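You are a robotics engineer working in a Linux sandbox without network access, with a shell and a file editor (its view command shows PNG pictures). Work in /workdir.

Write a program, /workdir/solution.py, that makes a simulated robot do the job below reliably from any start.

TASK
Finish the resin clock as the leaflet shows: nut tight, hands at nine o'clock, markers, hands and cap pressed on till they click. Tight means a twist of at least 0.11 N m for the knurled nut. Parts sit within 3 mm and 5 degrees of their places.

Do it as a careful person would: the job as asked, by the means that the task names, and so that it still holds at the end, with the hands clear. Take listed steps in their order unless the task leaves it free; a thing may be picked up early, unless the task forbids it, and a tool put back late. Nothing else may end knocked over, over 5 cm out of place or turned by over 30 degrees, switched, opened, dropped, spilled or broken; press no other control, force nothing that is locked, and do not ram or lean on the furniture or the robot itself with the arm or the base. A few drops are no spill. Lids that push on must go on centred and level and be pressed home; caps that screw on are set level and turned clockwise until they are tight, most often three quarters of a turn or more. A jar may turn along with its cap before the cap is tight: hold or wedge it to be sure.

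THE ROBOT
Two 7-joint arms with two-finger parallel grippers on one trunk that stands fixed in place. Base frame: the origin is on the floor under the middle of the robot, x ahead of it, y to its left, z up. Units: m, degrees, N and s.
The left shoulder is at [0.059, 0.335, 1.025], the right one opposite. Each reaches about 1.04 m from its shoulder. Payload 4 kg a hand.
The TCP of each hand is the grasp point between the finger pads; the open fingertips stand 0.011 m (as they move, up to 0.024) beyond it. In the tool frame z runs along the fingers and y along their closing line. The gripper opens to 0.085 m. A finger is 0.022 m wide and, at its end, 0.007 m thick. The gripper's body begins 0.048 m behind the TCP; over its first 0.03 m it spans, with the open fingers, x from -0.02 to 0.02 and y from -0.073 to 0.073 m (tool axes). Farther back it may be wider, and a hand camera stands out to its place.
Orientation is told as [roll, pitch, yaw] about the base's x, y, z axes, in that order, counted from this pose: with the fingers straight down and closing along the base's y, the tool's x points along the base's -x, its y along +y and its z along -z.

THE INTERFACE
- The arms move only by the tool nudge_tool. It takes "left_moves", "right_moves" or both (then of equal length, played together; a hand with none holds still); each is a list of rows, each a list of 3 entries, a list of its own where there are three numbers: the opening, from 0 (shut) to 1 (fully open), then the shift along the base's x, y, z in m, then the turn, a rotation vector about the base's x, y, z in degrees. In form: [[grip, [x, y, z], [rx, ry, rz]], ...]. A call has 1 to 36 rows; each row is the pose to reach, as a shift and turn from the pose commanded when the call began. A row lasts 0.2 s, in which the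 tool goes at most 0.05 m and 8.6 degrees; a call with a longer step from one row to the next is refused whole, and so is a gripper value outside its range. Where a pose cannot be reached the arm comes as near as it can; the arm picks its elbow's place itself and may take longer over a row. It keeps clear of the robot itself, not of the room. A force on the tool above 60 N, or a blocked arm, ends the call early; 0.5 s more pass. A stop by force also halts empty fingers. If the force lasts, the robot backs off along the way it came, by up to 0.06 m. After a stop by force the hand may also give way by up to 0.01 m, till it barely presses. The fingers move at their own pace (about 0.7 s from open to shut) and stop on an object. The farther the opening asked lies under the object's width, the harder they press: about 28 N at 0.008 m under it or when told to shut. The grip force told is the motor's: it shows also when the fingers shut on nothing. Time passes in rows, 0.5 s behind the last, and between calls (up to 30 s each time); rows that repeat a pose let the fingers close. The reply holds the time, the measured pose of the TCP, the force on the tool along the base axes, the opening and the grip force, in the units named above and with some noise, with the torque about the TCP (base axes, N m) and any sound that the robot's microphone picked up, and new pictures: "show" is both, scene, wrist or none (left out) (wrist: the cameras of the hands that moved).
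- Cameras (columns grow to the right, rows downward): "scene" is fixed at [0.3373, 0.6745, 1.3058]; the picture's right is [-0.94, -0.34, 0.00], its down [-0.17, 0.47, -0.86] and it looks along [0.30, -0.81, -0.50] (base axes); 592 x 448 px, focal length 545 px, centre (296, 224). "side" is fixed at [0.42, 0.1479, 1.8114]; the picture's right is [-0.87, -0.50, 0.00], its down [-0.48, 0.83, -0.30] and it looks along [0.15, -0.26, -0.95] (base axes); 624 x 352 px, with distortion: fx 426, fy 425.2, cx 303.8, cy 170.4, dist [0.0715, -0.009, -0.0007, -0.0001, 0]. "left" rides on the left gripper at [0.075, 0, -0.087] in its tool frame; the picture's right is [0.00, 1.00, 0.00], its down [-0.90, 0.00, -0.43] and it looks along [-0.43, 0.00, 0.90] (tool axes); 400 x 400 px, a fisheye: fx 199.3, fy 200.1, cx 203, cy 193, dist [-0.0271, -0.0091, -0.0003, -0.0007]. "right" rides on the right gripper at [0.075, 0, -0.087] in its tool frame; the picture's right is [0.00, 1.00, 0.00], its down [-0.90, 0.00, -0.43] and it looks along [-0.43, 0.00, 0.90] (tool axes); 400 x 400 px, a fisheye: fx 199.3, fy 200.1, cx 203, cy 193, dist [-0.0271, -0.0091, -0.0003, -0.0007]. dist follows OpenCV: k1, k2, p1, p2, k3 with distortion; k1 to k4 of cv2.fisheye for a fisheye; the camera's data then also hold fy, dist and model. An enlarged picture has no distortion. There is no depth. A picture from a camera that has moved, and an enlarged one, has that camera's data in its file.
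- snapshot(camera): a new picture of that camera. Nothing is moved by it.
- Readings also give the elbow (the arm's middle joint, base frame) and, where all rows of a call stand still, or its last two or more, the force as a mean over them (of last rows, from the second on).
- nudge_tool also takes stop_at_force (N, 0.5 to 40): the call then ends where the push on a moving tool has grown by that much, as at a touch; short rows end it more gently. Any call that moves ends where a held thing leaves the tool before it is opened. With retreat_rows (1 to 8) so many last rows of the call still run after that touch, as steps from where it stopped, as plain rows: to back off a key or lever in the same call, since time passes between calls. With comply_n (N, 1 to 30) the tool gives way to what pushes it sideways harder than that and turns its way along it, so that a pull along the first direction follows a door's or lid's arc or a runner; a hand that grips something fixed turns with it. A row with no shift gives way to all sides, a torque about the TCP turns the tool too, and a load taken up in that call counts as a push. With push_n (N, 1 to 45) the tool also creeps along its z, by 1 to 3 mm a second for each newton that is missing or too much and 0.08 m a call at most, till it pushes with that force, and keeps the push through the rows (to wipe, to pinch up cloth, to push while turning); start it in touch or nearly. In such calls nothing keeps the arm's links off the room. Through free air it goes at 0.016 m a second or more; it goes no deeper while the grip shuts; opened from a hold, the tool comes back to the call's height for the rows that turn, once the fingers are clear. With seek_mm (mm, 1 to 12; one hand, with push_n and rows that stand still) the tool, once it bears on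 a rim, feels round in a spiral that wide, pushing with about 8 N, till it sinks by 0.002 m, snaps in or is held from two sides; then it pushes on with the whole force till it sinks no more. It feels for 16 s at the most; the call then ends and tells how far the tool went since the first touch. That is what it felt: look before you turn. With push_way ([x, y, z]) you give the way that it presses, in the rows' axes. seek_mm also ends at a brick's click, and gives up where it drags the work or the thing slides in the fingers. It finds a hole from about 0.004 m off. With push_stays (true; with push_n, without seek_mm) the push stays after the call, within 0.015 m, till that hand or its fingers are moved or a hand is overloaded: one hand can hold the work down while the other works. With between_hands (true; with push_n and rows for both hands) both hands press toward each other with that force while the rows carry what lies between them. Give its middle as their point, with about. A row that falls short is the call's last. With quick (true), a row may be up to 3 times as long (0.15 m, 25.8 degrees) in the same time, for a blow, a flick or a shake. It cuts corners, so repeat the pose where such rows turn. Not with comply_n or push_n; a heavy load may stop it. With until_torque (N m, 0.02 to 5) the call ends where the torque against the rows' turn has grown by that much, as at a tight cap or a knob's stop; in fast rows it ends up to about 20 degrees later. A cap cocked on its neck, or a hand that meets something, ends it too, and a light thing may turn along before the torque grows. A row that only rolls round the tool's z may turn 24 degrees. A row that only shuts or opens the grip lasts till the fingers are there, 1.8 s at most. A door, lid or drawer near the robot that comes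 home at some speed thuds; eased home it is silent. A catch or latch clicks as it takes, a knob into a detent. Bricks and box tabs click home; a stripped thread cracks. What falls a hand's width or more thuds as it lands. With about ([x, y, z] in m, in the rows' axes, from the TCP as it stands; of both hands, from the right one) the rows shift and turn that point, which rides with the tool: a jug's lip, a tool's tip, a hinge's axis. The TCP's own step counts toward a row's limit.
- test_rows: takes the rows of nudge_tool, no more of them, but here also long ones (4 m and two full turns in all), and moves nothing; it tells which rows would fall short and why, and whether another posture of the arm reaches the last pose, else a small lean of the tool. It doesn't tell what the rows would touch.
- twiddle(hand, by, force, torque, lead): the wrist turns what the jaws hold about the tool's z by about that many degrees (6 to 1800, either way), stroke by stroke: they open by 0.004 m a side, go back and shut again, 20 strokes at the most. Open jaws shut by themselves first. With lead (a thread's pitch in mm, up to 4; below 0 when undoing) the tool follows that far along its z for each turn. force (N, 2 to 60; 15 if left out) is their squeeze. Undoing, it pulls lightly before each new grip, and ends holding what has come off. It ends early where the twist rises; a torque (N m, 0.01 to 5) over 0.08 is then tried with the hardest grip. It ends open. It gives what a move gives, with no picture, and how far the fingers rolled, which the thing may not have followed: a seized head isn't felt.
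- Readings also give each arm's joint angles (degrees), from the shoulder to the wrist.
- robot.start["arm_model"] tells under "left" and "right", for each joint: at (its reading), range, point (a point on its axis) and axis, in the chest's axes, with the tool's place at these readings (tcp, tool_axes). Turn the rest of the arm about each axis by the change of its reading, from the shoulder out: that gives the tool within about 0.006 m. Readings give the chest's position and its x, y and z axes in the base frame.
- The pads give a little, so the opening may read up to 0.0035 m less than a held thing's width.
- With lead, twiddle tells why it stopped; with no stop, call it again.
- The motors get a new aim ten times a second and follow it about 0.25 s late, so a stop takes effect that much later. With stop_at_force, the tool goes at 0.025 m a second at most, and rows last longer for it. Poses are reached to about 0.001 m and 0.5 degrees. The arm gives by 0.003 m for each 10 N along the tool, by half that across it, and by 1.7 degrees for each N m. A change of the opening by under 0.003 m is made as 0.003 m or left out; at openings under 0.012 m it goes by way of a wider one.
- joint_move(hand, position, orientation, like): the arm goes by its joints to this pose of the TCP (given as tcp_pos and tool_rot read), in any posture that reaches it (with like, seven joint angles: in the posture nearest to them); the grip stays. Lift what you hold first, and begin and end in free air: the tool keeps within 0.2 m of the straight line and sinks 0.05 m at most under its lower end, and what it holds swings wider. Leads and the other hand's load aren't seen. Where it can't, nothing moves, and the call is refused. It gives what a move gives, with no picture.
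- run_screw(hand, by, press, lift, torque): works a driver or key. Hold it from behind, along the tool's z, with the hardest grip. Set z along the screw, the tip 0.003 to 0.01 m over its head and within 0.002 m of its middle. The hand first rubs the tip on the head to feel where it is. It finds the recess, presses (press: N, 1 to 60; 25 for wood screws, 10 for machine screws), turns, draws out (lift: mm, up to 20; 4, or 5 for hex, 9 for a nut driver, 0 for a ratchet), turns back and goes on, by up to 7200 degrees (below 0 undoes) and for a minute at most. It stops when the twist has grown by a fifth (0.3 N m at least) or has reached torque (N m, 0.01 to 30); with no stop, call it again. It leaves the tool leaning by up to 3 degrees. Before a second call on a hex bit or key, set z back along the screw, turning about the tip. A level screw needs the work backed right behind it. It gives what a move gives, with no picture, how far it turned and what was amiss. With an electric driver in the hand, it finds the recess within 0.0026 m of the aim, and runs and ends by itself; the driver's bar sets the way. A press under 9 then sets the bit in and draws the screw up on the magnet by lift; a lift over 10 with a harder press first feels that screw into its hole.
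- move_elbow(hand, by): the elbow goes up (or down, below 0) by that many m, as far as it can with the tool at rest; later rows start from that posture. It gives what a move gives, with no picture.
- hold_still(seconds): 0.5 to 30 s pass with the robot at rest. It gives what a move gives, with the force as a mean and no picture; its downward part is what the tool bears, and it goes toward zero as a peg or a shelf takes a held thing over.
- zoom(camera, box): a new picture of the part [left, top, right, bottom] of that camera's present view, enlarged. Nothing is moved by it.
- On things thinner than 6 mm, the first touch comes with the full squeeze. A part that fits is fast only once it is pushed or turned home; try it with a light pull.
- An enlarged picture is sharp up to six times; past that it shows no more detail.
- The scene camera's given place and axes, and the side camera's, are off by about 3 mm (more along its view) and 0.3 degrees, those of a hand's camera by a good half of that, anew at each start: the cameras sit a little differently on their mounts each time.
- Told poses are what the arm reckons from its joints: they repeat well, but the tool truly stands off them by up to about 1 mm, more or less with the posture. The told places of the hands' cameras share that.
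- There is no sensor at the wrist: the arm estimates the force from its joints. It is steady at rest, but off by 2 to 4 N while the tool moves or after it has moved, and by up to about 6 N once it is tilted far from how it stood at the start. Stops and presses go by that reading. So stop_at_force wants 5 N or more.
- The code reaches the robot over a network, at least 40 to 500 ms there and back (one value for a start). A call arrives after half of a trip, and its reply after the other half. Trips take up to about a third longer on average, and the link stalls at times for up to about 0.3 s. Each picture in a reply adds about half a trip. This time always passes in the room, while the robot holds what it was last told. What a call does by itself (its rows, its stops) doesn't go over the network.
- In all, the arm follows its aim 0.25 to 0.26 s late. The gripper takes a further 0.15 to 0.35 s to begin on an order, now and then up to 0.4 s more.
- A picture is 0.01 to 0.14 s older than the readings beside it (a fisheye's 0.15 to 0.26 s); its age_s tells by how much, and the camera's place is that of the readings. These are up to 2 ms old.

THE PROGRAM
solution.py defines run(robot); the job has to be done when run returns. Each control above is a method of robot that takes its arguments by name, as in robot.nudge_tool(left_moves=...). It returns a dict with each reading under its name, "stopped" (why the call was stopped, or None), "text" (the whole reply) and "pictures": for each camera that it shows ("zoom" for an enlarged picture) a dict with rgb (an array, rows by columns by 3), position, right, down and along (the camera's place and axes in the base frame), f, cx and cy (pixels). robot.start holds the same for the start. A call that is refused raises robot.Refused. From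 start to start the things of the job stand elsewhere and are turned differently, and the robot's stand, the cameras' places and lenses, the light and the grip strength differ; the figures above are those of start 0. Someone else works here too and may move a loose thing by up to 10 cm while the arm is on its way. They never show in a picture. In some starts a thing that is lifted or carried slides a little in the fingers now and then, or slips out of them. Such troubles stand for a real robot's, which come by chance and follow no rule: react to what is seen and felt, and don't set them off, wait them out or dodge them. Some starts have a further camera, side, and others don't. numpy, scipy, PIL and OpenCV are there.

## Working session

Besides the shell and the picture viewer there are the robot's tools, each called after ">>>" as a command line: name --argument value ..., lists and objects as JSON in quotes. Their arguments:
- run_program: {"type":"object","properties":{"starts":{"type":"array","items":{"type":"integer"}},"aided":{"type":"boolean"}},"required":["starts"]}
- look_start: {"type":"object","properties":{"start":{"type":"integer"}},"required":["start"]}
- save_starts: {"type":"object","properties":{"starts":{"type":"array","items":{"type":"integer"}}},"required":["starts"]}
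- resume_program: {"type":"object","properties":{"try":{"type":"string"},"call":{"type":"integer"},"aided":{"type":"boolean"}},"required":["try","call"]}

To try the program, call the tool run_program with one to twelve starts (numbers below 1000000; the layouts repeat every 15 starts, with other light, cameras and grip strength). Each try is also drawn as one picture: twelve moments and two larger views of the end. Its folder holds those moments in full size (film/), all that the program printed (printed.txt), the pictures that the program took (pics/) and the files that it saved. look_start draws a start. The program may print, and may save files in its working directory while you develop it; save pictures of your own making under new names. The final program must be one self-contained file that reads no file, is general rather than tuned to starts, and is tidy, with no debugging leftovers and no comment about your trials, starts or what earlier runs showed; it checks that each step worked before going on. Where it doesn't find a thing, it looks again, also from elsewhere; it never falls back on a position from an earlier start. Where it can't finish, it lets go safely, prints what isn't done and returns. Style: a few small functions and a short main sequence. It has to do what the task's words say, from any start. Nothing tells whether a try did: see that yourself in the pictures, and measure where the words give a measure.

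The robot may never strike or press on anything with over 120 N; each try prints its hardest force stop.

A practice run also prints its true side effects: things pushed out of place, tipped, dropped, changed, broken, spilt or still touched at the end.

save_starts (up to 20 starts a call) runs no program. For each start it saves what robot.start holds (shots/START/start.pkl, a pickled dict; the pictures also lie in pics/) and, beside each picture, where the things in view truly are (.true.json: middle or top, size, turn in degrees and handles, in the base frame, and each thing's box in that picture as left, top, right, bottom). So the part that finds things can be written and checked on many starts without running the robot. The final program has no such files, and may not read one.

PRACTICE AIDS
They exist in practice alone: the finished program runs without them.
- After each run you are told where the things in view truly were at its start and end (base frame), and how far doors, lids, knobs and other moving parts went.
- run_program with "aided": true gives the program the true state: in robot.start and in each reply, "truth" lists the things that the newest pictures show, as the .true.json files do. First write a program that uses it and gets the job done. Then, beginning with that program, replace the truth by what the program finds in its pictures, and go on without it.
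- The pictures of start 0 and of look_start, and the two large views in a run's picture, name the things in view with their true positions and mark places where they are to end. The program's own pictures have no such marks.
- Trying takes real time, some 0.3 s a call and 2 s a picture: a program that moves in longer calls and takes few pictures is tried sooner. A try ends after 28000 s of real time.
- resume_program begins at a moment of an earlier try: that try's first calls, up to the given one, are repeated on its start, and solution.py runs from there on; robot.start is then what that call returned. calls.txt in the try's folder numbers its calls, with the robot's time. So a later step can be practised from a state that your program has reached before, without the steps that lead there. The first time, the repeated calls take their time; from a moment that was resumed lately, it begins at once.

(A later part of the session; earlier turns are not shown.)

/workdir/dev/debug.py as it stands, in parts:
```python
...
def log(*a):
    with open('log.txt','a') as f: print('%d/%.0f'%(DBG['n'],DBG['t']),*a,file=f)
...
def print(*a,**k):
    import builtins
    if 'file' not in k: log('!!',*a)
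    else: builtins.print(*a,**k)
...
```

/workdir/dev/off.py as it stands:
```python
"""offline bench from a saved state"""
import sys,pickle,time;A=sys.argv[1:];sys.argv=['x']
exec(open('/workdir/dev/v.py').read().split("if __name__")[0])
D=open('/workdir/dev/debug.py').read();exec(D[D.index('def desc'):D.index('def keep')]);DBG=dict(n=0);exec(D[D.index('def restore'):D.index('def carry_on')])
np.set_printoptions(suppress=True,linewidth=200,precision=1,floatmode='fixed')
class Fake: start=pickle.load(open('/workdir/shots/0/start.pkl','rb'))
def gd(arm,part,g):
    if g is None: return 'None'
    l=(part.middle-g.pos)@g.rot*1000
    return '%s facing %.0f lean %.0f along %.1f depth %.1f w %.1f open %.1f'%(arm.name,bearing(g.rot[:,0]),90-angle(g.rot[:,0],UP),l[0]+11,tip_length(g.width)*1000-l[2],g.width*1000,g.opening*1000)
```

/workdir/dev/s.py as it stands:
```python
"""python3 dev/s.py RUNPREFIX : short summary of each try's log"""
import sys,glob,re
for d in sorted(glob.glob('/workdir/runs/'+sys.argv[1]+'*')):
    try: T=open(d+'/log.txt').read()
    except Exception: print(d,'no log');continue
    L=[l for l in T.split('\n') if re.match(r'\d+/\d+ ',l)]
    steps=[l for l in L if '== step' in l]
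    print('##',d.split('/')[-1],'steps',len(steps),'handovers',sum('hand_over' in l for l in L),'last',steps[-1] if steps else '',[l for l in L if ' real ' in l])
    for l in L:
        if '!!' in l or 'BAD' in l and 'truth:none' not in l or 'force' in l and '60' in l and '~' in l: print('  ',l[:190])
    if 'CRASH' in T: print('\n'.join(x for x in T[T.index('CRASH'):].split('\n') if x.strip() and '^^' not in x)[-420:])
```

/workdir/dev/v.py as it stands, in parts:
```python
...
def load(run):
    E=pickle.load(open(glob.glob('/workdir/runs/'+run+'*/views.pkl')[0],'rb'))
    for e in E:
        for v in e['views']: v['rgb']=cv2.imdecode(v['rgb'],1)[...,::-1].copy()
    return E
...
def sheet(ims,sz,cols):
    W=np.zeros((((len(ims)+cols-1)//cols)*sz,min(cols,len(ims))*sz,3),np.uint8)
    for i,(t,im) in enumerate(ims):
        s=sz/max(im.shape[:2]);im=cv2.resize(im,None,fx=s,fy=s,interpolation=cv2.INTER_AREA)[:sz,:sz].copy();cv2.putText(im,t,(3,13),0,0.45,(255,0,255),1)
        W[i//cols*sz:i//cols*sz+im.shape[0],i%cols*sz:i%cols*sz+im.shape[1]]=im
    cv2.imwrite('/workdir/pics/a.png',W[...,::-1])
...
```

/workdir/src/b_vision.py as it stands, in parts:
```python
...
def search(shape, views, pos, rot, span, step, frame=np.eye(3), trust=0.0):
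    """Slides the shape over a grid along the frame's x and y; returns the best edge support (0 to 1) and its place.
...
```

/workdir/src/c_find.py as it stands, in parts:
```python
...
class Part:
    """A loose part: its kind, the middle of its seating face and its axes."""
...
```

>>> run_program --starts '[16,17,20,25,26,28]' --aided true

```text
start 16: the program ran to its end; ended at 1596 s after 856 calls; force stops 0; side effects: none; picture: runs/027_start16/film.png
truly, at the start (base frame, m): centre disc middle [0.785, 0.08, 0.762], turned -90.0 degrees; brass washer middle [0.785, 0.15, 0.761], turned -90.0 degrees; brass marker middle [0.641, -0.553, 0.75], turned 177.0 degrees; brass marker middle [0.589, -0.451, 0.762], turned 115.0 degrees; brass marker middle [0.562, -0.379, 0.762], turned -127.0 degrees; brass marker middle [0.563, -0.319, 0.762], turned 143.0 degrees; white marker middle [0.695, 0.075, 0.765], turned -90.0 degrees; white marker middle [0.716, 0.109, 0.759], turned 68.0 degrees; white marker middle [0.747, 0.159, 0.759], turned -8.0 degrees; white marker middle [0.723, 0.236, 0.759], turned -154.0 degrees; white marker middle [0.65, 0.051, 0.759], turned 63.0 degrees; white marker middle [0.583, 0.093, 0.759], turned 23.0 degrees; white marker middle [0.657, 0.193, 0.759], turned -137.0 degrees; white marker middle [0.63, 0.225, 0.765], turned -90.0 degrees; knurled nut middle [0.765, 0.212, 0.756], turned 146.0 degrees; hour hand middle [0.705, -0.374, 0.763], turned 90.0 degrees
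truly, at the end (base frame, m): centre disc middle [0.731, -0.13, 0.776], turned -107.0 degrees; brass washer middle [0.731, -0.13, 0.78], turned -109.0 degrees; brass marker middle [0.73, -0.022, 0.776], turned -91.0 degrees; brass marker middle [0.622, -0.13, 0.776], turned 148.0 degrees; brass marker middle [0.838, -0.13, 0.776], turned -107.0 degrees; brass marker middle [0.73, -0.238, 0.776], turned 149.0 degrees; white marker middle [0.637, -0.076, 0.775], turned -103.0 degrees; white marker middle [0.784, -0.037, 0.776], turned 135.0 degrees; white marker middle [0.676, -0.224, 0.775], turned 79.0 degrees; white marker middle [0.824, -0.184, 0.776], turned 78.0 degrees; white marker middle [0.637, -0.184, 0.775], turned -148.0 degrees; white marker middle [0.784, -0.224, 0.776], turned 122.0 degrees; white marker middle [0.824, -0.076, 0.776], turned 79.0 degrees; white marker middle [0.676, -0.037, 0.775], turned -111.0 degrees; knurled nut middle [0.73, -0.13, 0.785], turned 106.0 degrees; hour hand middle [0.73, -0.108, 0.793], turned -90.0 degrees

start 17: the program ran to its end; ended at 1757 s after 761 calls; force stops 0; side effects: none; picture: runs/027_start17/film.png
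truly, at the start (base frame, m): centre disc middle [0.785, 0.08, 0.762], turned -90.0 degrees; brass washer middle [0.785, 0.15, 0.761], turned -90.0 degrees; brass marker middle [0.591, -0.491, 0.762], turned 67.0 degrees; brass marker middle [0.578, -0.441, 0.762], turned -34.0 degrees; brass marker middle [0.506, -0.368, 0.75], turned 167.0 degrees; brass marker middle [0.575, -0.325, 0.762], turned -131.0 degrees; white marker middle [0.695, 0.075, 0.765], turned -90.0 degrees; white marker middle [0.722, 0.145, 0.759], turned 170.0 degrees; white marker middle [0.695, 0.175, 0.765], turned -90.0 degrees; white marker middle [0.661, 0.284, 0.749], turned -40.0 degrees; white marker middle [0.584, 0.058, 0.759], turned -162.0 degrees; white marker middle [0.562, 0.115, 0.759], turned 155.0 degrees; white marker middle [0.63, 0.175, 0.765], turned -90.0 degrees; white marker middle [0.574, 0.295, 0.747], turned 129.0 degrees; knurled nut middle [0.745, 0.193, 0.756], turned 90.0 degrees; hour hand middle [0.705, -0.374, 0.763], turned 90.0 degrees
truly, at the end (base frame, m): centre disc middle [0.73, -0.129, 0.776], turned -107.0 degrees; brass washer middle [0.731, -0.13, 0.78], turned -107.0 degrees; brass marker middle [0.622, -0.13, 0.776], turned 103.0 degrees; brass marker middle [0.838, -0.13, 0.776], turned -7.0 degrees; brass marker middle [0.73, -0.022, 0.776], turned 73.0 degrees; brass marker middle [0.73, -0.238, 0.776], turned -124.0 degrees; white marker middle [0.784, -0.036, 0.776], turned -94.0 degrees; white marker middle [0.637, -0.184, 0.775], turned 132.0 degrees; white marker middle [0.637, -0.076, 0.775], turned -112.0 degrees; white marker middle [0.824, -0.076, 0.776], turned 68.0 degrees; white marker middle [0.676, -0.224, 0.775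], turned 76.0 degrees; white marker middle [0.824, -0.184, 0.776], turned 128.0 degrees; white marker middle [0.676, -0.036, 0.775], turned -106.0 degrees; white marker middle [0.784, -0.223, 0.775], turned -92.0 degrees; knurled nut middle [0.73, -0.13, 0.785], turned 48.0 degrees; hour hand middle [0.73, -0.108, 0.793], turned -90.0 degrees

start 20: the program ran to its end; ended at 1737 s after 890 calls; force stops 0; side effects: none; picture: runs/027_start20/film.png
truly, at the start (base frame, m): centre disc middle [0.785, 0.13, 0.762], turned -90.0 degrees; brass washer middle [0.785, 0.2, 0.761], turned -90.0 degrees; brass marker middle [0.563, -0.498, 0.75], turned -176.0 degrees; brass marker middle [0.653, -0.383, 0.762], turned -170.0 degrees; brass marker middle [0.604, -0.277, 0.762], turned 83.0 degrees; brass marker middle [0.531, -0.239, 0.75], turned -135.0 degrees; white marker middle [0.695, 0.125, 0.765], turned -90.0 degrees; white marker middle [0.695, 0.175, 0.765], turned -90.0 degrees; white marker middle [0.749, 0.242, 0.759], turned 2.0 degrees; white marker middle [0.759, 0.305, 0.759], turned 101.0 degrees; white marker middle [0.572, 0.128, 0.759], turned -66.0 degrees; white marker middle [0.592, 0.194, 0.759], turned -117.0 degrees; white marker middle [0.66, 0.24, 0.759], turned 0.0 degrees; white marker middle [0.61, 0.345, 0.749], turned -24.0 degrees; knurled nut middle [0.751, 0.39, 0.744], turned 20.0 degrees; hour hand middle [0.705, -0.324, 0.763], turned 90.0 degrees
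truly, at the end (base frame, m): centre disc middle [0.731, -0.079, 0.776], turned -104.0 degrees; brass washer middle [0.731, -0.079, 0.78], turned -109.0 degrees; brass marker middle [0.73, 0.029, 0.776], turned -88.0 degrees; brass marker middle [0.622, -0.079, 0.776], turned -145.0 degrees; brass marker middle [0.838, -0.079, 0.776], turned 99.0 degrees; brass marker middle [0.73, -0.187, 0.776], turned -124.0 degrees; white marker middle [0.784, 0.014, 0.776], turned -95.0 degrees; white marker middle [0.784, -0.173, 0.775], turned -172.0 degrees; white marker middle [0.637, -0.133, 0.775], turned 135.0 degrees; white marker middle [0.824, -0.025, 0.776], turned 137.0 degrees; white marker middle [0.676, -0.173, 0.776], turned 78.0 degrees; white marker middle [0.636, -0.025, 0.776], turned 86.0 degrees; white marker middle [0.676, 0.014, 0.776], turned 151.0 degrees; white marker middle [0.824, -0.133, 0.775], turned 129.0 degrees; knurled nut middle [0.73, -0.079, 0.785], turned -38.0 degrees; hour hand middle [0.73, -0.057, 0.793], turned -90.0 degrees

start 25: the program ran to its end; ended at 1128 s after 679 calls; force stops 0; side effects: none; picture: runs/027_start25/film.png
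truly, at the start (base frame, m): centre disc middle [0.785, 0.08, 0.762], turned -90.0 degrees; brass washer middle [0.785, 0.15, 0.761], turned -90.0 degrees; brass marker middle [0.66, -0.481, 0.762], turned -78.0 degrees; brass marker middle [0.575, -0.415, 0.762], turned 169.0 degrees; brass marker middle [0.59, -0.379, 0.762], turned 2.0 degrees; brass marker middle [0.56, -0.283, 0.762], turned -173.0 degrees; white marker middle [0.695, 0.075, 0.765], turned -90.0 degrees; white marker middle [0.695, 0.125, 0.765], turned -90.0 degrees; white marker middle [0.722, 0.179, 0.759], turned -76.0 degrees; white marker middle [0.695, 0.225, 0.765], turned -90.0 degrees; white marker middle [0.569, 0.015, 0.759], turned -159.0 degrees; white marker middle [0.656, 0.107, 0.759], turned -74.0 degrees; white marker middle [0.563, 0.149, 0.759], turned 78.0 degrees; white marker middle [0.66, 0.23, 0.759], turned 135.0 degrees; knurled nut middle [0.732, 0.216, 0.756], turned -13.0 degrees; hour hand middle [0.705, -0.374, 0.763], turned 90.0 degrees
truly, at the end (base frame, m): centre disc middle [0.785, 0.08, 0.762], turned -90.0 degrees; brass washer middle [0.785, 0.15, 0.761], turned -90.0 degrees; brass marker middle [0.73, -0.022, 0.776], turned -108.0 degrees; brass marker middle [0.838, -0.13, 0.776], turned -168.0 degrees; brass marker middle [0.622, -0.13, 0.776], turned 27.0 degrees; brass marker middle [0.73, -0.238, 0.776], turned -170.0 degrees; white marker middle [0.784, -0.036, 0.776], turned -95.0 degrees; white marker middle [0.637, -0.076, 0.775], turned -107.0 degrees; white marker middle [0.725, 0.18, 0.759], turned 6.0 degrees; white marker middle [0.676, -0.036, 0.775], turned -111.0 degrees; white marker middle [0.824, -0.184, 0.775], turned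 99.0 degrees; white marker middle [0.665, 0.193, 0.759], turned 176.0 degrees; white marker middle [0.784, -0.224, 0.775], turned 124.0 degrees; white marker middle [0.676, -0.224, 0.775], turned 113.0 degrees; knurled nut middle [0.732, 0.216, 0.756], turned -13.0 degrees; hour hand middle [0.705, -0.374, 0.763], turned 90.0 degrees

start 26: the program ran to its end; ended at 1835 s after 964 calls; force stops 0; side effects: bc mark10 on the floor; picture: runs/027_start26/film.png
truly, at the start (base frame, m): centre disc middle [0.785, 0.08, 0.762], turned -90.0 degrees; brass washer middle [0.785, 0.15, 0.761], turned -90.0 degrees; brass marker middle [0.589, -0.567, 0.75], turned -117.0 degrees; brass marker middle [0.63, -0.435, 0.766], turned -90.0 degrees; brass marker middle [0.583, -0.395, 0.762], turned 111.0 degrees; brass marker middle [0.554, -0.299, 0.762], turned -50.0 degrees; white marker middle [0.695, 0.075, 0.765], turned -90.0 degrees; white marker middle [0.695, 0.125, 0.765], turned -90.0 degrees; white marker middle [0.695, 0.175, 0.765], turned -90.0 degrees; white marker middle [0.657, 0.316, 0.749], turned 148.0 degrees; white marker middle [0.594, 0.074, 0.759], turned 160.0 degrees; white marker middle [0.534, 0.113, 0.747], turned -83.0 degrees; white marker middle [0.54, 0.191, 0.749], turned 53.0 degrees; white marker middle [0.654, 0.193, 0.759], turned 19.0 degrees; knurled nut middle [0.736, 0.213, 0.756], turned -151.0 degrees; hour hand middle [0.705, -0.374, 0.763], turned 90.0 degrees
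truly, at the end (base frame, m): centre disc middle [0.785, 0.08, 0.762], turned -90.0 degrees; brass washer middle [0.785, 0.15, 0.761], turned -90.0 degrees; brass marker middle [0.73, -0.022, 0.776], turned -20.0 degrees; brass marker middle [0.622, -0.13, 0.776], turned -60.0 degrees; brass marker middle [0.838, -0.13, 0.776], turned 133.0 degrees; brass marker middle [0.73, -0.238, 0.776], turned -46.0 degrees; white marker middle [0.784, -0.036, 0.776], turned -93.0 degrees; white marker middle [0.636, -0.076, 0.775], turned -107.0 degrees; white marker middle [0.676, -0.036, 0.776], turned -107.0 degrees; white marker middle [0.823, -0.184, 0.776], turned -79.0 degrees; white marker middle [0.823, -0.076, 0.776], turned 90.0 degrees; white marker middle [0.784, -0.223, 0.775], turned 108.0 degrees; white marker middle [0.428, 0.069, 0.007], turned -172.0 degrees; white marker middle [0.676, -0.223, 0.775], turned 118.0 degrees; knurled nut middle [0.736, 0.213, 0.756], turned -151.0 degrees; hour hand middle [0.705, -0.374, 0.763], turned 90.0 degrees

start 28: the program ran to its end; ended at 2235 s after 1066 calls; force stops 0; side effects: none; picture: runs/027_start28/film.png
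truly, at the start (base frame, m): 
truly, at the end (base frame, m): centre disc middle [0.728, -0.132, 0.776], turned -107.0 degrees; brass washer middle [0.729, -0.132, 0.78], turned -107.0 degrees; brass marker middle [0.729, -0.024, 0.776], turned -126.0 degrees; brass marker middle [0.621, -0.132, 0.776], turned 61.0 degrees; brass marker middle [0.837, -0.132, 0.776], turned -41.0 degrees; brass marker middle [0.729, -0.24, 0.776], turned 27.0 degrees; white marker middle [0.675, -0.039, 0.776], turned -99.0 degrees; white marker middle [0.822, -0.078, 0.776], turned 97.0 degrees; white marker middle [0.783, -0.038, 0.775], turned 120.0 degrees; white marker middle [0.675, -0.226, 0.775], turned 94.0 degrees; white marker middle [0.635, -0.078, 0.775], turned -138.0 degrees; white marker middle [0.636, -0.186, 0.775], turned -151.0 degrees; white marker middle [0.823, -0.186, 0.775], turned 89.0 degrees; white marker middle [0.783, -0.226, 0.775], turned 89.0 degrees; knurled nut middle [0.729, -0.132, 0.785], turned 87.0 degrees; hour hand middle [0.729, -0.11, 0.793], turned -91.0 degrees
```

```bash
cd /workdir; python3 dev/s.py 027 | grep -v "truth:knurled nut err\[.* 1[45]\.[0-9]\] tilt0 BAD" | cut -c1-200
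```

```text
## 027_start16 steps 18 handovers 7 last 823/1547 == step cap 1 ['856/1596 real 1998 s, cpu 98, rss 319']
   405/650 !! white marker: the white marker has moved; trying again
   855/1593 !! The clock is finished.
## 027_start17 steps 18 handovers 6 last 728/1693 == step cap 1 ['761/1757 real 2218 s, cpu 80, rss 319']
   760/1753 !! The clock is finished.
## 027_start20 steps 18 handovers 8 last 857/1684 == step cap 1 ['890/1737 real 2138 s, cpu 90, rss 317']
   330/552 !! white marker: the white marker is not on its seat; trying again
   889/1734 !! The clock is finished.
## 027_start25 steps 11 handovers 4 last 529/878 == step white marker 7 ['679/1128 real 1240 s, cpu 114, rss 314']
   534/888 !! white marker: the white marker has moved; trying again
   551/916 !! white marker: the fingers met something on their way to the white marker; trying again
   572/950 !! white marker: the fingers met something on their way to the white marker; trying again
   593/985 !! white marker: the fingers met something on their way to the white marker; trying again
   614/1019 !! white marker: the fingers met something on their way to the white marker; trying again
   635/1054 !! white marker: the fingers met something on their way to the white marker; trying again
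   656/1088 !! white marker: the fingers met something on their way to the white marker; trying again
   677/1122 !! white marker: the fingers met something on their way to the white marker; trying again
   677/1122 !! Stopped: the white marker could not be fitted. Not fitted: white marker, centre disc, washer, nut, hour hand, minute hand, cap.
## 027_start26 steps 12 handovers 6 last 710/1353 == step white marker 8 ['964/1835 real 1923 s, cpu 204, rss 319']
   299/562 !! brass marker: the brass marker stands 4 mm too high; trying again
   456/849 !! white marker: stopped in row 7 (right hand): the held thing left the tool; the commanded pose is now the measured one; trying again
   467/867 identify [ 606.8 -141.3] None truth:brass marker err[-15.2 -11.3   6.0] tilt0 BAD
   572/1082 !! white marker: stopped in row 6 (left hand): the held thing left the tool; the commanded pose is now the measured one; trying again
   584/1104 identify [728.0 -45.9] None truth:brass marker err[ -2.0 -23.9   6.0] tilt0 BAD
   588/1111 identify [745.7  -8.7] None truth:brass marker err[15.7 13.3  6.0] tilt0 BAD
   727/1387 identify [749.6 -11.6] None truth:brass marker err[19.6 10.4  6.0] tilt0 BAD
   791/1508 identify [680.4 -20.6] None truth:white marker err[ 4.4 15.4  6.0] tilt0 BAD
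   797/1520 identify [ 847.5 -111.3] None truth:brass marker err[ 9.5 18.7  6.0] tilt0 BAD
   801/1528 identify [ 834.5 -112.3] None truth:brass marker err[-3.5 17.7  6.0] tilt0 BAD
   805/1535 identify [ 681.1 -207.1] white marker [ 676.4 -219.7  779.0]U m0.59 truth:white marker err[0.4 3.4 5.6] tilt1 BAD
   817/1561 identify [745.2 -10.2] None truth:brass marker err[15.2 11.8  6.0] tilt0 BAD
   963/1831 !! Stopped: no white marker was found. Not fitted: white marker, centre disc, washer, nut, hour hand, minute hand, cap.
## 027_start28 steps 17 handovers 11 last 906/1925 == step minute hand 1 ['1066/2235 real 2661 s, cpu 112, rss 316']
   534/1022 !! white marker: stopped in row 8 (right hand): the held thing left the tool; the commanded pose is now the measured one; trying again
   655/1260 !! white marker: stopped in row 4 (left hand): the held thing left the tool; the commanded pose is now the measured one; trying again
   914/1942 !! minute hand: stopped in row 5 (right hand): the held thing left the tool; the commanded pose is now the measured one; trying again
   932/1976 !! minute hand: stopped in row 2 (right hand): the held thing left the tool; the commanded pose is now the measured one; trying again
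   950/2010 !! minute hand: the fingers hold 0 mm instead of 18; trying again
   987/2076 !! minute hand: the minute hand is not on its seat; trying again
   1065/2233 !! Stopped: no minute hand was found. Not fitted: minute hand, cap.
```

```bash
cd /workdir && sed -n '/== step white marker 7/,/^57[0-9]/p' runs/027_start25/log.txt | cut -c1-190; echo; awk -F/ '$1>=300 && $1<=375' runs/027_start20/log.txt | cut -c1-190
```

```text
529/878 == step white marker 7
530/880 pick left white marker [657.9 109.7 758.9]L-78/-0 m0.76 twist 33 lean 0 open 27 rough
534/888   relocate None shift None turn 0.0 truth:none
534/888 !! white marker: the white marker has moved; trying again
539/894 identify [724.8 176.6] white marker [723.8 181.6 758.7]L-79/-1 m0.73 truth: err[-0.9  0.0 -0.3] tilt92
539/894 take_stock 0.09 missing ['white marker']
545/903 identify [666.9 191.7] white marker [665.0 194.7 759.1]L-95/-1 m0.75 truth: err[-1.1  0.1  0.1] tilt92
545/903 stock done; missing []
545/903 pick left white marker [665.0 194.7 759.1]L-95/-1 m0.75 twist -83 lean 0 open 12 
548/910   relocate white marker [665.8 195.0 759.1]L-96/-1 m0.89 shift [ 0.8  0.3 -0.0] turn 0.2 truth: err[-0.3  0.4  0.1] tilt92
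551/916   take left off [ -0.3   0.2 -22.2] w13.6 F [ 1.3  1.8 -1.1]
551/916 !! white marker: the fingers met something on their way to the white marker; trying again
556/923 identify [731.6 216.1] nut [731.7 216.1 752.0]U m0.72 truth: err[-0.3  0.1  0.0] tilt0
560/929 identify [724.9 176.2] white marker [723.9 181.7 758.8]L-81/-1 m0.76 truth: err[-0.8  0.0 -0.2] tilt92
560/929 take_stock 0.09 missing ['white marker']
566/938 identify [666.0 189.7] white marker [665.2 194.7 758.7]L-95/-0 m0.75 truth: err[-0.9  0.1 -0.3] tilt92
566/938 stock done; missing []
566/938 pick left white marker [665.2 194.7 758.7]L-95/-0 m0.75 twist -83 lean 0 open 12 
569/944   relocate white marker [665.9 195.1 758.7]L-96/-0 m0.87 shift [ 0.7  0.4 -0.0] turn 0.4 truth: err[-0.3  0.5 -0.3] tilt92
572/950   take left off [  0.5  -1.6 -26.8] w10.8 F [-0.2  1.8  0.4]

301/508   press 26 excess 0.1 clicked
301/508 == step white marker 1
302/509 pick left white marker [695.0 175.3 763.9]U m0.87 twist 0 lean 15 open 24 
305/513   relocate white marker [694.9 175.2 763.9]U m0.96 shift [-0.1 -0.1  0.0] turn 0.0 truth: err[-0.1  0.2  0.6] tilt0
308/519   take left off [-0.2 -0.3 -0.5] w13.6 F [ 2.9 -0.8  0.1]
313/525   seat [783.6  14.3 773.3] shift [-0.0  0.7  0.0] m0.80
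317/532   gauge [-0.0  0.0 -1.0]
317/532   relocate white marker [763.1  22.6 795.4]U m0.73 shift [-0.3 -0.0  0.0] turn 1.5 truth: err[-1.0 -0.4 -0.9] tilt0
321/537   mate tries 1 at [ 0.1 -0.7  6.0] lean 13
330/552   press 26 excess -3.3 
330/552 !! white marker: the white marker is not on its seat; trying again
331/554 take_stock 0.09 missing ['white marker']
338/566 identify [803.6  -3.2] white marker [799.6   0.5 778.9]L-57/-1 m0.69 truth: err[-0.5  0.2 -2.1] tilt92
338/566 stock done; missing []
338/566 pick left white marker [799.6   0.5 778.9]L-57/-1 m0.69 twist -32 lean 30 open 22 rough
342/578   relocate white marker [800.3   0.4 778.9]L-55/-1 m0.63 shift [ 0.8 -0.1  0.1] turn 1.6 truth: err[ 0.3  0.1 -2.1] tilt92
345/584   take left off [ 0.2  0.0 -0.5] w13.6 F [ 1.6 -1.0  0.1]
347/587 put_down left tip False
356/602 identify [579.6 240.1] white marker [573.5 240.2 758.8]L-10/-1 m0.73 truth: err[ 0.2 -0.1 -0.3] tilt92
356/602 pick left white marker [694.8 125.3 764.4]U m0.86 twist 0 lean 15 open 24 
359/607   relocate white marker [694.7 125.1 764.4]U m0.98 shift [-0.0 -0.2  0.0] turn 0.0 truth: err[-0.3  0.1  1.0] tilt0
362/613   take left off [-0.3  0.6 -0.1] w13.6 F [1.2 1.2 0.5]
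367/619   seat [783.8  14.1 773.3] shift [0.2 0.5 0.0] m0.79
371/626   gauge [-0.0  0.0 -1.6]
371/626   relocate white marker [763.2  22.9 794.8]U m0.73 shift [-0.0 -0.1  0.0] turn 1.4 truth: err[-0.9 -0.1 -0.6] tilt0
375/632   mate tries 1 at [ 0.1 -0.1  5.5] lean 14
```

```bash
cd /workdir && awk -F/ '($1>=255 && $1<=330) || ($1>=440 && $1<=490)|| ($1>=560 && $1<=600)' runs/027_start26/log.txt | cut -c1-190
```

```text
258/483   relocate brass marker [ 660.6 -129.3  885.1]L89/0 m0.92 shift [ 0.5 -0.2  1.2] turn 1.0 truth: err[ 0.6 -0.3  0.1] tilt90
261/489   take left off [-0.1  0.1 -0.5] w19.5 F [-0.2  2.8  2.7]
268/507   seat [730.1 -21.7 774.1] shift [ 0.2 -0.5  0.0] m0.93
272/514   gauge [ 0.0  0.0 -0.5]
272/514   relocate brass marker [709.9 -10.2 796.6]U m0.76 shift [-0.6  0.4 -0.1] turn 0.1 truth: err[-0.1  0.8 -0.4] tilt2
276/521   mate tries 1 at [-0.2  0.0  6.0] lean 16
285/537   press 26 excess 4.5 
292/549   press 33 excess 4.2 
299/562   press 40 excess 4.2 
299/562 !! brass marker: the brass marker stands 4 mm too high; trying again
304/568 identify [695.3  75.6] white marker [695.4  75.2 764.1]U m0.89 truth: err[0.3 0.2 0.8] tilt0
304/568 take_stock 0.09 missing ['brass marker']
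311/586 identify [727.5 -19.8] brass marker [728.0 -20.0 777.9]U m0.66 truth: err[-1.1  1.0 -0.1] tilt12
311/586 stock done; missing []
311/586 pick right brass marker [728.0 -20.0 777.9]U m0.66 twist 0 lean 15 open 30 
314/592   relocate brass marker [727.6 -19.9 777.9]U m0.62 shift [-0.4  0.1  0.0] turn 0.0 truth: err[-1.5  1.1 -0.1] tilt12
317/598   take right off [-0.1  1.9 -1.2] w19.5 F [-0.9 -1.6  0.4]
322/604   seat [730.1 -21.5 774.1] shift [ 0.2 -0.3 -0.0] m0.99
326/612   gauge [-0.0 -0.0  0.8]
326/612   relocate brass marker [710.1 -30.5 798.0]U m0.73 shift [ 0.2  0.2 -0.2] turn 1.6 truth: err[ 0.2  0.5 -0.0] tilt4
330/618   mate tries 1 at [-0.7 -0.1  5.7] lean 15
441/811   take left off [ 0.3 -0.4 -0.4] w6.1 F [ 1.4 -1.0  2.2]
443/815 hand_over from left load axis [-0.2  0.0  1.0]
448/829   relocate white marker [ 659.2 -129.7  927.3]L-91/-1 m0.96 shift [-0.8 -0.1 -0.7] turn 0.8 truth: err[ 0.2 -1.3  0.3] tilt90
451/836   take right off [-0.3  0.3  0.1] w13.6 F [-2.8 -3.2  6.4]
456/849     ~ nudge_tool heard: thud | stopped in row 7 (right hand): the held thing left the tool; the commanded pose is now the measured one
456/849 !! white marker: stopped in row 7 (right hand): the held thing left the tool; the commanded pose is now the measured one; trying again
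457/850 take_stock 0.09 missing ['white marker']
458/854     ~ nudge_tool heard: thud, thud
463/860 identify [ 806.7 -134.8] None truth:none
467/867 identify [ 606.8 -141.3] None truth:brass marker err[-15.2 -11.3   6.0] tilt0 BAD
471/875 identify [ 729.5 -211.0] None truth:none
475/881 identify [ 755.6 -241.7] None truth:none
479/888 identify [ 756.5 -202.6] None truth:none
479/888 stock done; missing ['white marker']
479/888 pick left white marker [532.5 113.8 746.9]L-5/-1 m0.75 twist 21 lean 0 open 16 
483/899   relocate white marker [532.0 113.5 746.9]L-6/-1 m0.86 shift [-0.5 -0.3  0.0] turn 0.8 truth: err[-0.3  0.3 -0.1] tilt92
486/906   take left off [ 0.4 -0.4 -0.0] w6.1 F [-0.6 -0.2  2.9]
488/909 hand_over from left load axis [ 1.0 -0.0  0.0]
561/1059   press 26 excess -0.4 clicked
561/1059 == step white marker 6
562/1061 pick left white marker [596.3  77.2 759.0]L163/-1 m0.80 twist 8 lean 0 open 22 rough
566/1070   relocate white marker [596.0  77.0 759.0]L162/-1 m0.80 shift [-0.2 -0.2  0.0] turn 0.2 truth: err[-0.5  0.5  0.0] tilt92
569/1076   take left off [ 0.3 -0.4 -0.0] w13.6 F [-1.0 -0.6  2.7]
571/1080 put_down left tip False
572/1082     ~ nudge_tool stopped in row 6 (left hand): the held thing left the tool; the commanded pose is now the measured one
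572/1082 !! white marker: stopped in row 6 (left hand): the held thing left the tool; the commanded pose is now the measured one; trying again
573/1083 take_stock 0.09 missing ['white marker']
579/1092 identify [707.5  40.6] white marker [709.6  40.6 759.4]L-175/-1 m0.73 truth: err[-0.0  0.4  0.3] tilt92
584/1104 identify [728.0 -45.9] None truth:brass marker err[ -2.0 -23.9   6.0] tilt0 BAD
588/1111 identify [745.7  -8.7] None truth:brass marker err[15.7 13.3  6.0] tilt0 BAD
588/1111 stock done; missing ['white marker']
588/1111 pick left white marker [654.2 190.2 758.8]L22/-1 m0.75 twist 35 lean 0 open 22 rough
592/1123   relocate white marker [653.8 189.8 758.9]L21/-1 m0.91 shift [-0.4 -0.3  0.0] turn 1.2 truth: err[ 0.4 -0.6 -0.2] tilt92
595/1130   take left off [-0.1  0.4  0.4] w13.6 F [-0.3  2.2  2.0]
597/1133 put_down left tip False
```

```bash
cd /workdir && awk -F/ '($1>=520 && $1<=560) || ($1>=645 && $1<=680)|| ($1>=900 && $1<=1066)' runs/027_start28/log.txt | cut -c1-190; awk '$1>=548 && $1<=552' runs/027_start25/calls.txt | cut -c1-400
```

```text
520/991   take left off [0.6 0.8 0.4] w5.6 F [1.9 0.5 1.5]
522/994 hand_over from left load axis [1.0 0.0 0.0]
527/1005   relocate white marker [ 660.3 -130.6  834.1]L-93/44 m0.91 shift [-0.2  0.2  0.3] turn 1.9 truth: err[ 0.3  1.2 -0.8] tilt47
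530/1011   take right off [-0.7  0.3 -0.0] w13.6 F [-1.6  0.0  0.7]
534/1022     ~ nudge_tool stopped in row 8 (right hand): the held thing left the tool; the commanded pose is now the measured one
534/1022 !! white marker: stopped in row 8 (right hand): the held thing left the tool; the commanded pose is now the measured one; trying again
535/1023 take_stock 0.09 missing ['white marker']
543/1042 identify [ 810.0 -133.5] None truth:none
547/1048 identify [730.0 -48.8] white marker [716.5 -52.2 780.9]L-69/-0 m0.73 truth: err[ 0.1 -0.8 -0.1] tilt92
547/1048 stock done; missing []
547/1048 pick right white marker [716.5 -52.2 780.9]L-69/-0 m0.73 twist -91 lean 0 open 22 rough
550/1056   relocate white marker [716.3 -52.0 781.0]L-69/-0 m0.91 shift [-0.1  0.2  0.0] turn 0.5 truth: err[-0.1 -0.6 -0.1] tilt92
553/1063   take right off [ 0.2 -0.6  0.3] w13.6 F [ 0.0 -2.0  1.5]
555/1066 put_down right tip False
645/1239 pick left white marker [663.0 102.5 758.3]L-58/-0 m0.77 twist 34 lean 10 open 29 rough
649/1249   relocate white marker [663.1 101.9 758.3]L-58/-0 m0.85 shift [ 0.1 -0.6  0.0] turn 0.2 truth: err[-0.0 -0.5 -0.7] tilt92
652/1255   take left off [ 0.7  0.1 -0.2] w20.1 F [0.2 0.6 2.8]
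654/1258 put_down left tip False
655/1260     ~ nudge_tool stopped in row 4 (left hand): the held thing left the tool; the commanded pose is now the measured one
655/1260 !! white marker: stopped in row 4 (left hand): the held thing left the tool; the commanded pose is now the measured one; trying again
660/1267 identify [717.8 168.4] white marker [718.0 174.0 758.9]L-93/-1 m0.80 truth: err[-0.1  0.3 -0.1] tilt92
660/1267 take_stock 0.09 missing ['white marker']
666/1278 identify [661.9 124.5] white marker [664.9 121.0 758.2]L151/-0 m0.74 truth: err[-0.5  0.8 -0.8] tilt92
666/1278 stock done; missing []
666/1278 pick left white marker [664.9 121.0 758.2]L151/-0 m0.74 twist -0 lean -10 open 24 rough
669/1285   relocate white marker [664.4 121.3 758.2]L152/-0 m0.79 shift [-0.5  0.3  0.0] turn 1.9 truth: err[-1.1  1.1 -0.8] tilt92
672/1292   take left off [0.3 0.5 0.1] w13.6 F [ 1.1 -0.5  0.4]
674/1295     ~ nudge_tool left hand out of reach, approached as far as the arm can: row 3 (row 3: joint 4 at its end (1 is at the shoulder); short by 0.022 m and 0.0 degrees)
674/1295 put_down left tip False
901/1918     ~ nudge_tool heard: snap
903/1921   press 26 excess 0.6 clicked
906/1925   relocate hour hand [ 730.9 -129.6  789.2]U m0.61 yaw89.3 shift [0.2 0.1 0.0] turn 0.0 truth: err[ 1.2  0.9 -0.3] tilt0
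906/1925 == step minute hand 1
906/1925 pick right minute hand [ 770.1 -352.0  760.8]U m0.74 yaw-89.9 twist -90 lean 15 open 28 
909/1932   relocate minute hand [ 770.3 -352.1  760.7]U m0.75 yaw-90.0 shift [ 0.1 -0.1 -0.1] turn 0.0 truth:none
912/1939   take right off [-0.4 -0.2 -0.4] w18.0 F [-1.7  0.1 -1.3]
914/1942     ~ nudge_tool stopped in row 5 (right hand): the held thing left the tool; the commanded pose is now the measured one
914/1942 !! minute hand: stopped in row 5 (right hand): the held thing left the tool; the commanded pose is now the measured one; trying again
919/1951 identify [ 856.5 -300.7] cap [ 856.2 -300.5  752.5]U m0.85 truth:none
919/1951 take_stock 0.09 missing ['minute hand']
925/1960 identify [ 761.8 -267.5] minute hand [ 760.2 -269.4  772.2]U m0.65 yaw-96.3 truth:none
925/1960 stock done; missing []
925/1960 pick right minute hand [ 760.2 -269.4  772.2]U m0.65 yaw-96.3 twist -95 lean 15 open 28 
928/1968   relocate minute hand [ 760.2 -270.0  772.2]U m0.65 yaw-96.2 shift [ 0.0 -0.6 -0.1] turn 0.0 truth:none
931/1975   take right off [ 0.2 -0.1 -0.7] w16.8 F [-2.6  0.0 -1.7]
932/1976     ~ nudge_tool stopped in row 2 (right hand): the held thing left the tool; the commanded pose is now the measured one
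932/1976 !! minute hand: stopped in row 2 (right hand): the held thing left the tool; the commanded pose is now the measured one; trying again
938/1986 identify [ 856.2 -300.5] cap [ 856.5 -300.4  752.5]U m0.84 truth:none
938/1986 take_stock 0.09 missing ['minute hand']
944/1995 identify [ 761.5 -268.2] minute hand [ 759.9 -268.7  773.1]U m0.63 yaw-95.8 truth:none
944/1995 stock done; missing []
944/1995 pick right minute hand [ 759.9 -268.7  773.1]U m0.63 yaw-95.8 twist -95 lean 15 open 28 
947/2003   relocate minute hand [ 759.4 -270.3  773.0]U m0.60 yaw-95.5 shift [-0.5 -1.6 -0.1] turn 0.0 truth:none
950/2010     ~ nudge_tool stopped in row 1 (right hand): the held thing left the tool; the commanded pose is now the measured one
950/2010   take right off [-0.2 -1.4 -4.1] w0.0 F [-2.5  0.0 -1.3]
950/2010 !! minute hand: the fingers hold 0 mm instead of 18; trying again
956/2021 identify [ 856.5 -300.4] cap [ 856.5 -300.3  753.7]U m0.80 truth:none
956/2021 take_stock 0.09 missing ['minute hand']
962/2030 identify [ 764.0 -271.3] minute hand [ 762.3 -266.4  761.2]U m0.58 yaw-97.2 truth:none
962/2030 stock done; missing []
962/2030 pick right minute hand [ 762.3 -266.4  761.2]U m0.58 yaw-97.2 twist -85 lean 18 open 28 
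965/2036   relocate minute hand [ 761.8 -271.4  761.2]U m0.61 yaw-97.6 shift [-0.5 -5.0  0.0] turn 0.0 truth:none
968/2044   take right off [-0.5  1.5  0.6] w17.7 F [-5.7  1.1  1.1]
973/2053   seat [ 730.5 -130.3  773.6] shift [-1.2 -0.7 -0.0] m0.78
974/2053   relocate minute hand [ 698.1 -112.1  818.7]U m0.53 yaw3.5 shift [-2.0 -0.8  0.3] turn 1.8 truth:none
978/2061   mate tries 1 at [ 1.4  0.5 25.9] lean 18
987/2076   press 26 excess -6.7 
987/2076 !! minute hand: the minute hand is not on its seat; trying again
988/2078 take_stock 0.09 missing ['minute hand']
990/2080 stock done; missing ['minute hand']
990/2080 take_stock 0.11 missing ['minute hand']
1000/2100 identify [ 794.0 -111.4] None truth:none
1029/2158 stock done; missing ['minute hand']
1029/2158 take_stock 0.06 missing ['minute hand']
1065/2233 stock done; missing ['minute hand']
1065/2233 !! Stopped: no minute hand was found. Not fitted: minute hand, cap.
1066/2235 real 2661 s, cpu 112, rss 316
548 910.1 s zoom
549 911.5 s nudge_tool
550 914.4 s nudge_tool
551 915.6 s nudge_tool
552 917.0 s nudge_tool
```

```bash
cd /workdir && python3 dev/v.py 300 5 027_start28 925 928 947 962 965 973 974 990 027_start25 545 548 027_start26 311 314
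```

```text
(no output)
```

View /workdir/pics/a.png

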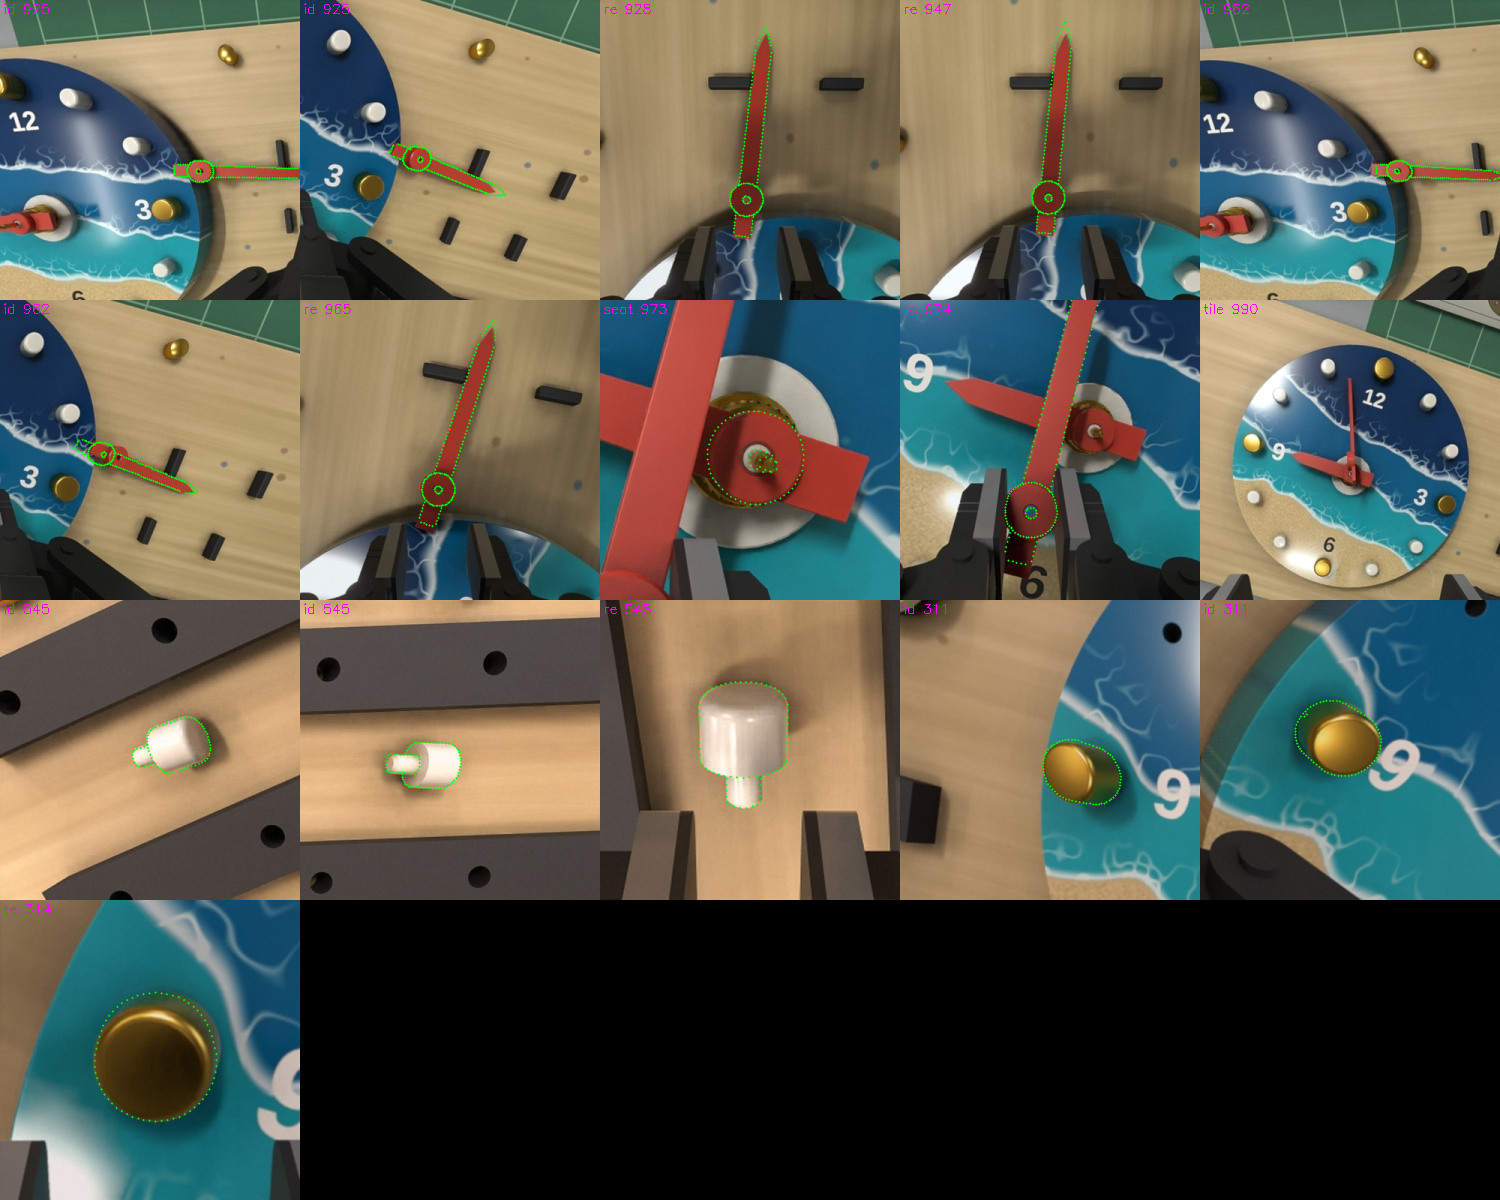

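```bash
cd /workdir && cat > /tmp/t.py <<'EOF'
import glob,re
from collections import Counter
R=[]
for f in sorted(glob.glob('/workdir/runs/02[5-7]*/log.txt')):
    L=open(f).read().split('\n');kind=None
    for i,l in enumerate(L):
        if '== step' in l: kind=l.split()[3]
        if 'mate tries' in l and kind in('brass','white'):
            z=float(re.search(r'([-\d.]+)\] lean',l).group(1));n0=int(l.split('/')[0]);ev=[]
            for m in L[i+1:i+8]:
                if 'snap' in m: ev.append('snap+%d'%(int(m.split('/')[0])-n0))
                if 'press' in m and 'excess' in m: ev.append(m.split()[4]);break
            R.append((kind,z,' '.join(ev),l.split()[3],'snap' in L[i-1]))
for k in('brass','white'):
    print(k,sorted(Counter(round(r[1]*2)/2 for r in R if r[0]==k).items()))
    print('  ',Counter(r[2].split()[0] if 'snap' in r[2] else 'none' for r in R if r[0]==k),Counter(r[3] for r in R if r[0]==k))
    print('  ',[(r[1],r[2]) for r in R if r[0]==k and r[1]>5.7])
EOF
python3 /tmp/t.py; cat > /tmp/t2.py <<'EOF'
exec(open('/workdir/dev/off.py').read())
ims=[]
for r,n in(('026_start21',334),('026_start15',248),('027_start26',448)):
    e=[e for e in load(r) if e['n']==n][0];v=e['views'][0];p=Part(*e['part']);im=v['rgb'].copy()
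    ims.append((r,im));print(np.linalg.norm(v['position']-p.pos)*1000,v['f'],im.shape)
sheet(ims,500,3)
EOF
python3 /tmp/t2.py
```

```text
brass [(4.5, 1), (5.0, 3), (5.5, 19), (6.0, 13)]
   Counter({'snap+7': 31, 'snap+8': 2, 'none': 2, 'snap+10': 1}) Counter({'1': 36})
   [(6.1, 'snap+7 0.2'), (5.9, 'snap+7 0.3'), (5.9, 'snap+7 0.0'), (6.0, 'snap+7 0.7'), (6.1, 'snap+7 0.2'), (6.2, 'snap+7 0.3'), (6.1, 'snap+7 0.1'), (5.8, 'snap+7 0.0'), (5.8, 'snap+7 -0.0'), (6.0, 'snap+7 0.1'), (5.8, 'snap+7 -0.2'), (6.0, '4.5'), (6.0, 'snap+10 0.2')]
white [(4.5, 7), (5.0, 10), (5.5, 41), (6.0, 8)]
   Counter({'snap+7': 59, 'snap+1': 4, 'none': 3}) Counter({'1': 66})
   [(5.8, 'snap+7 0.3'), (5.8, 'snap+7 -0.3'), (5.9, 'snap+7 -0.4'), (6.0, '-3.3'), (5.9, 'snap+7 -0.1'), (6.1, '3.5'), (5.8, '2.8'), (5.8, 'snap+7 -0.2')]
159.63697370155504 1130.4 (400, 400, 3)
164.4699336619489 1130.4 (400, 400, 3)
165.16768880553536 1130.4 (400, 400, 3)
```

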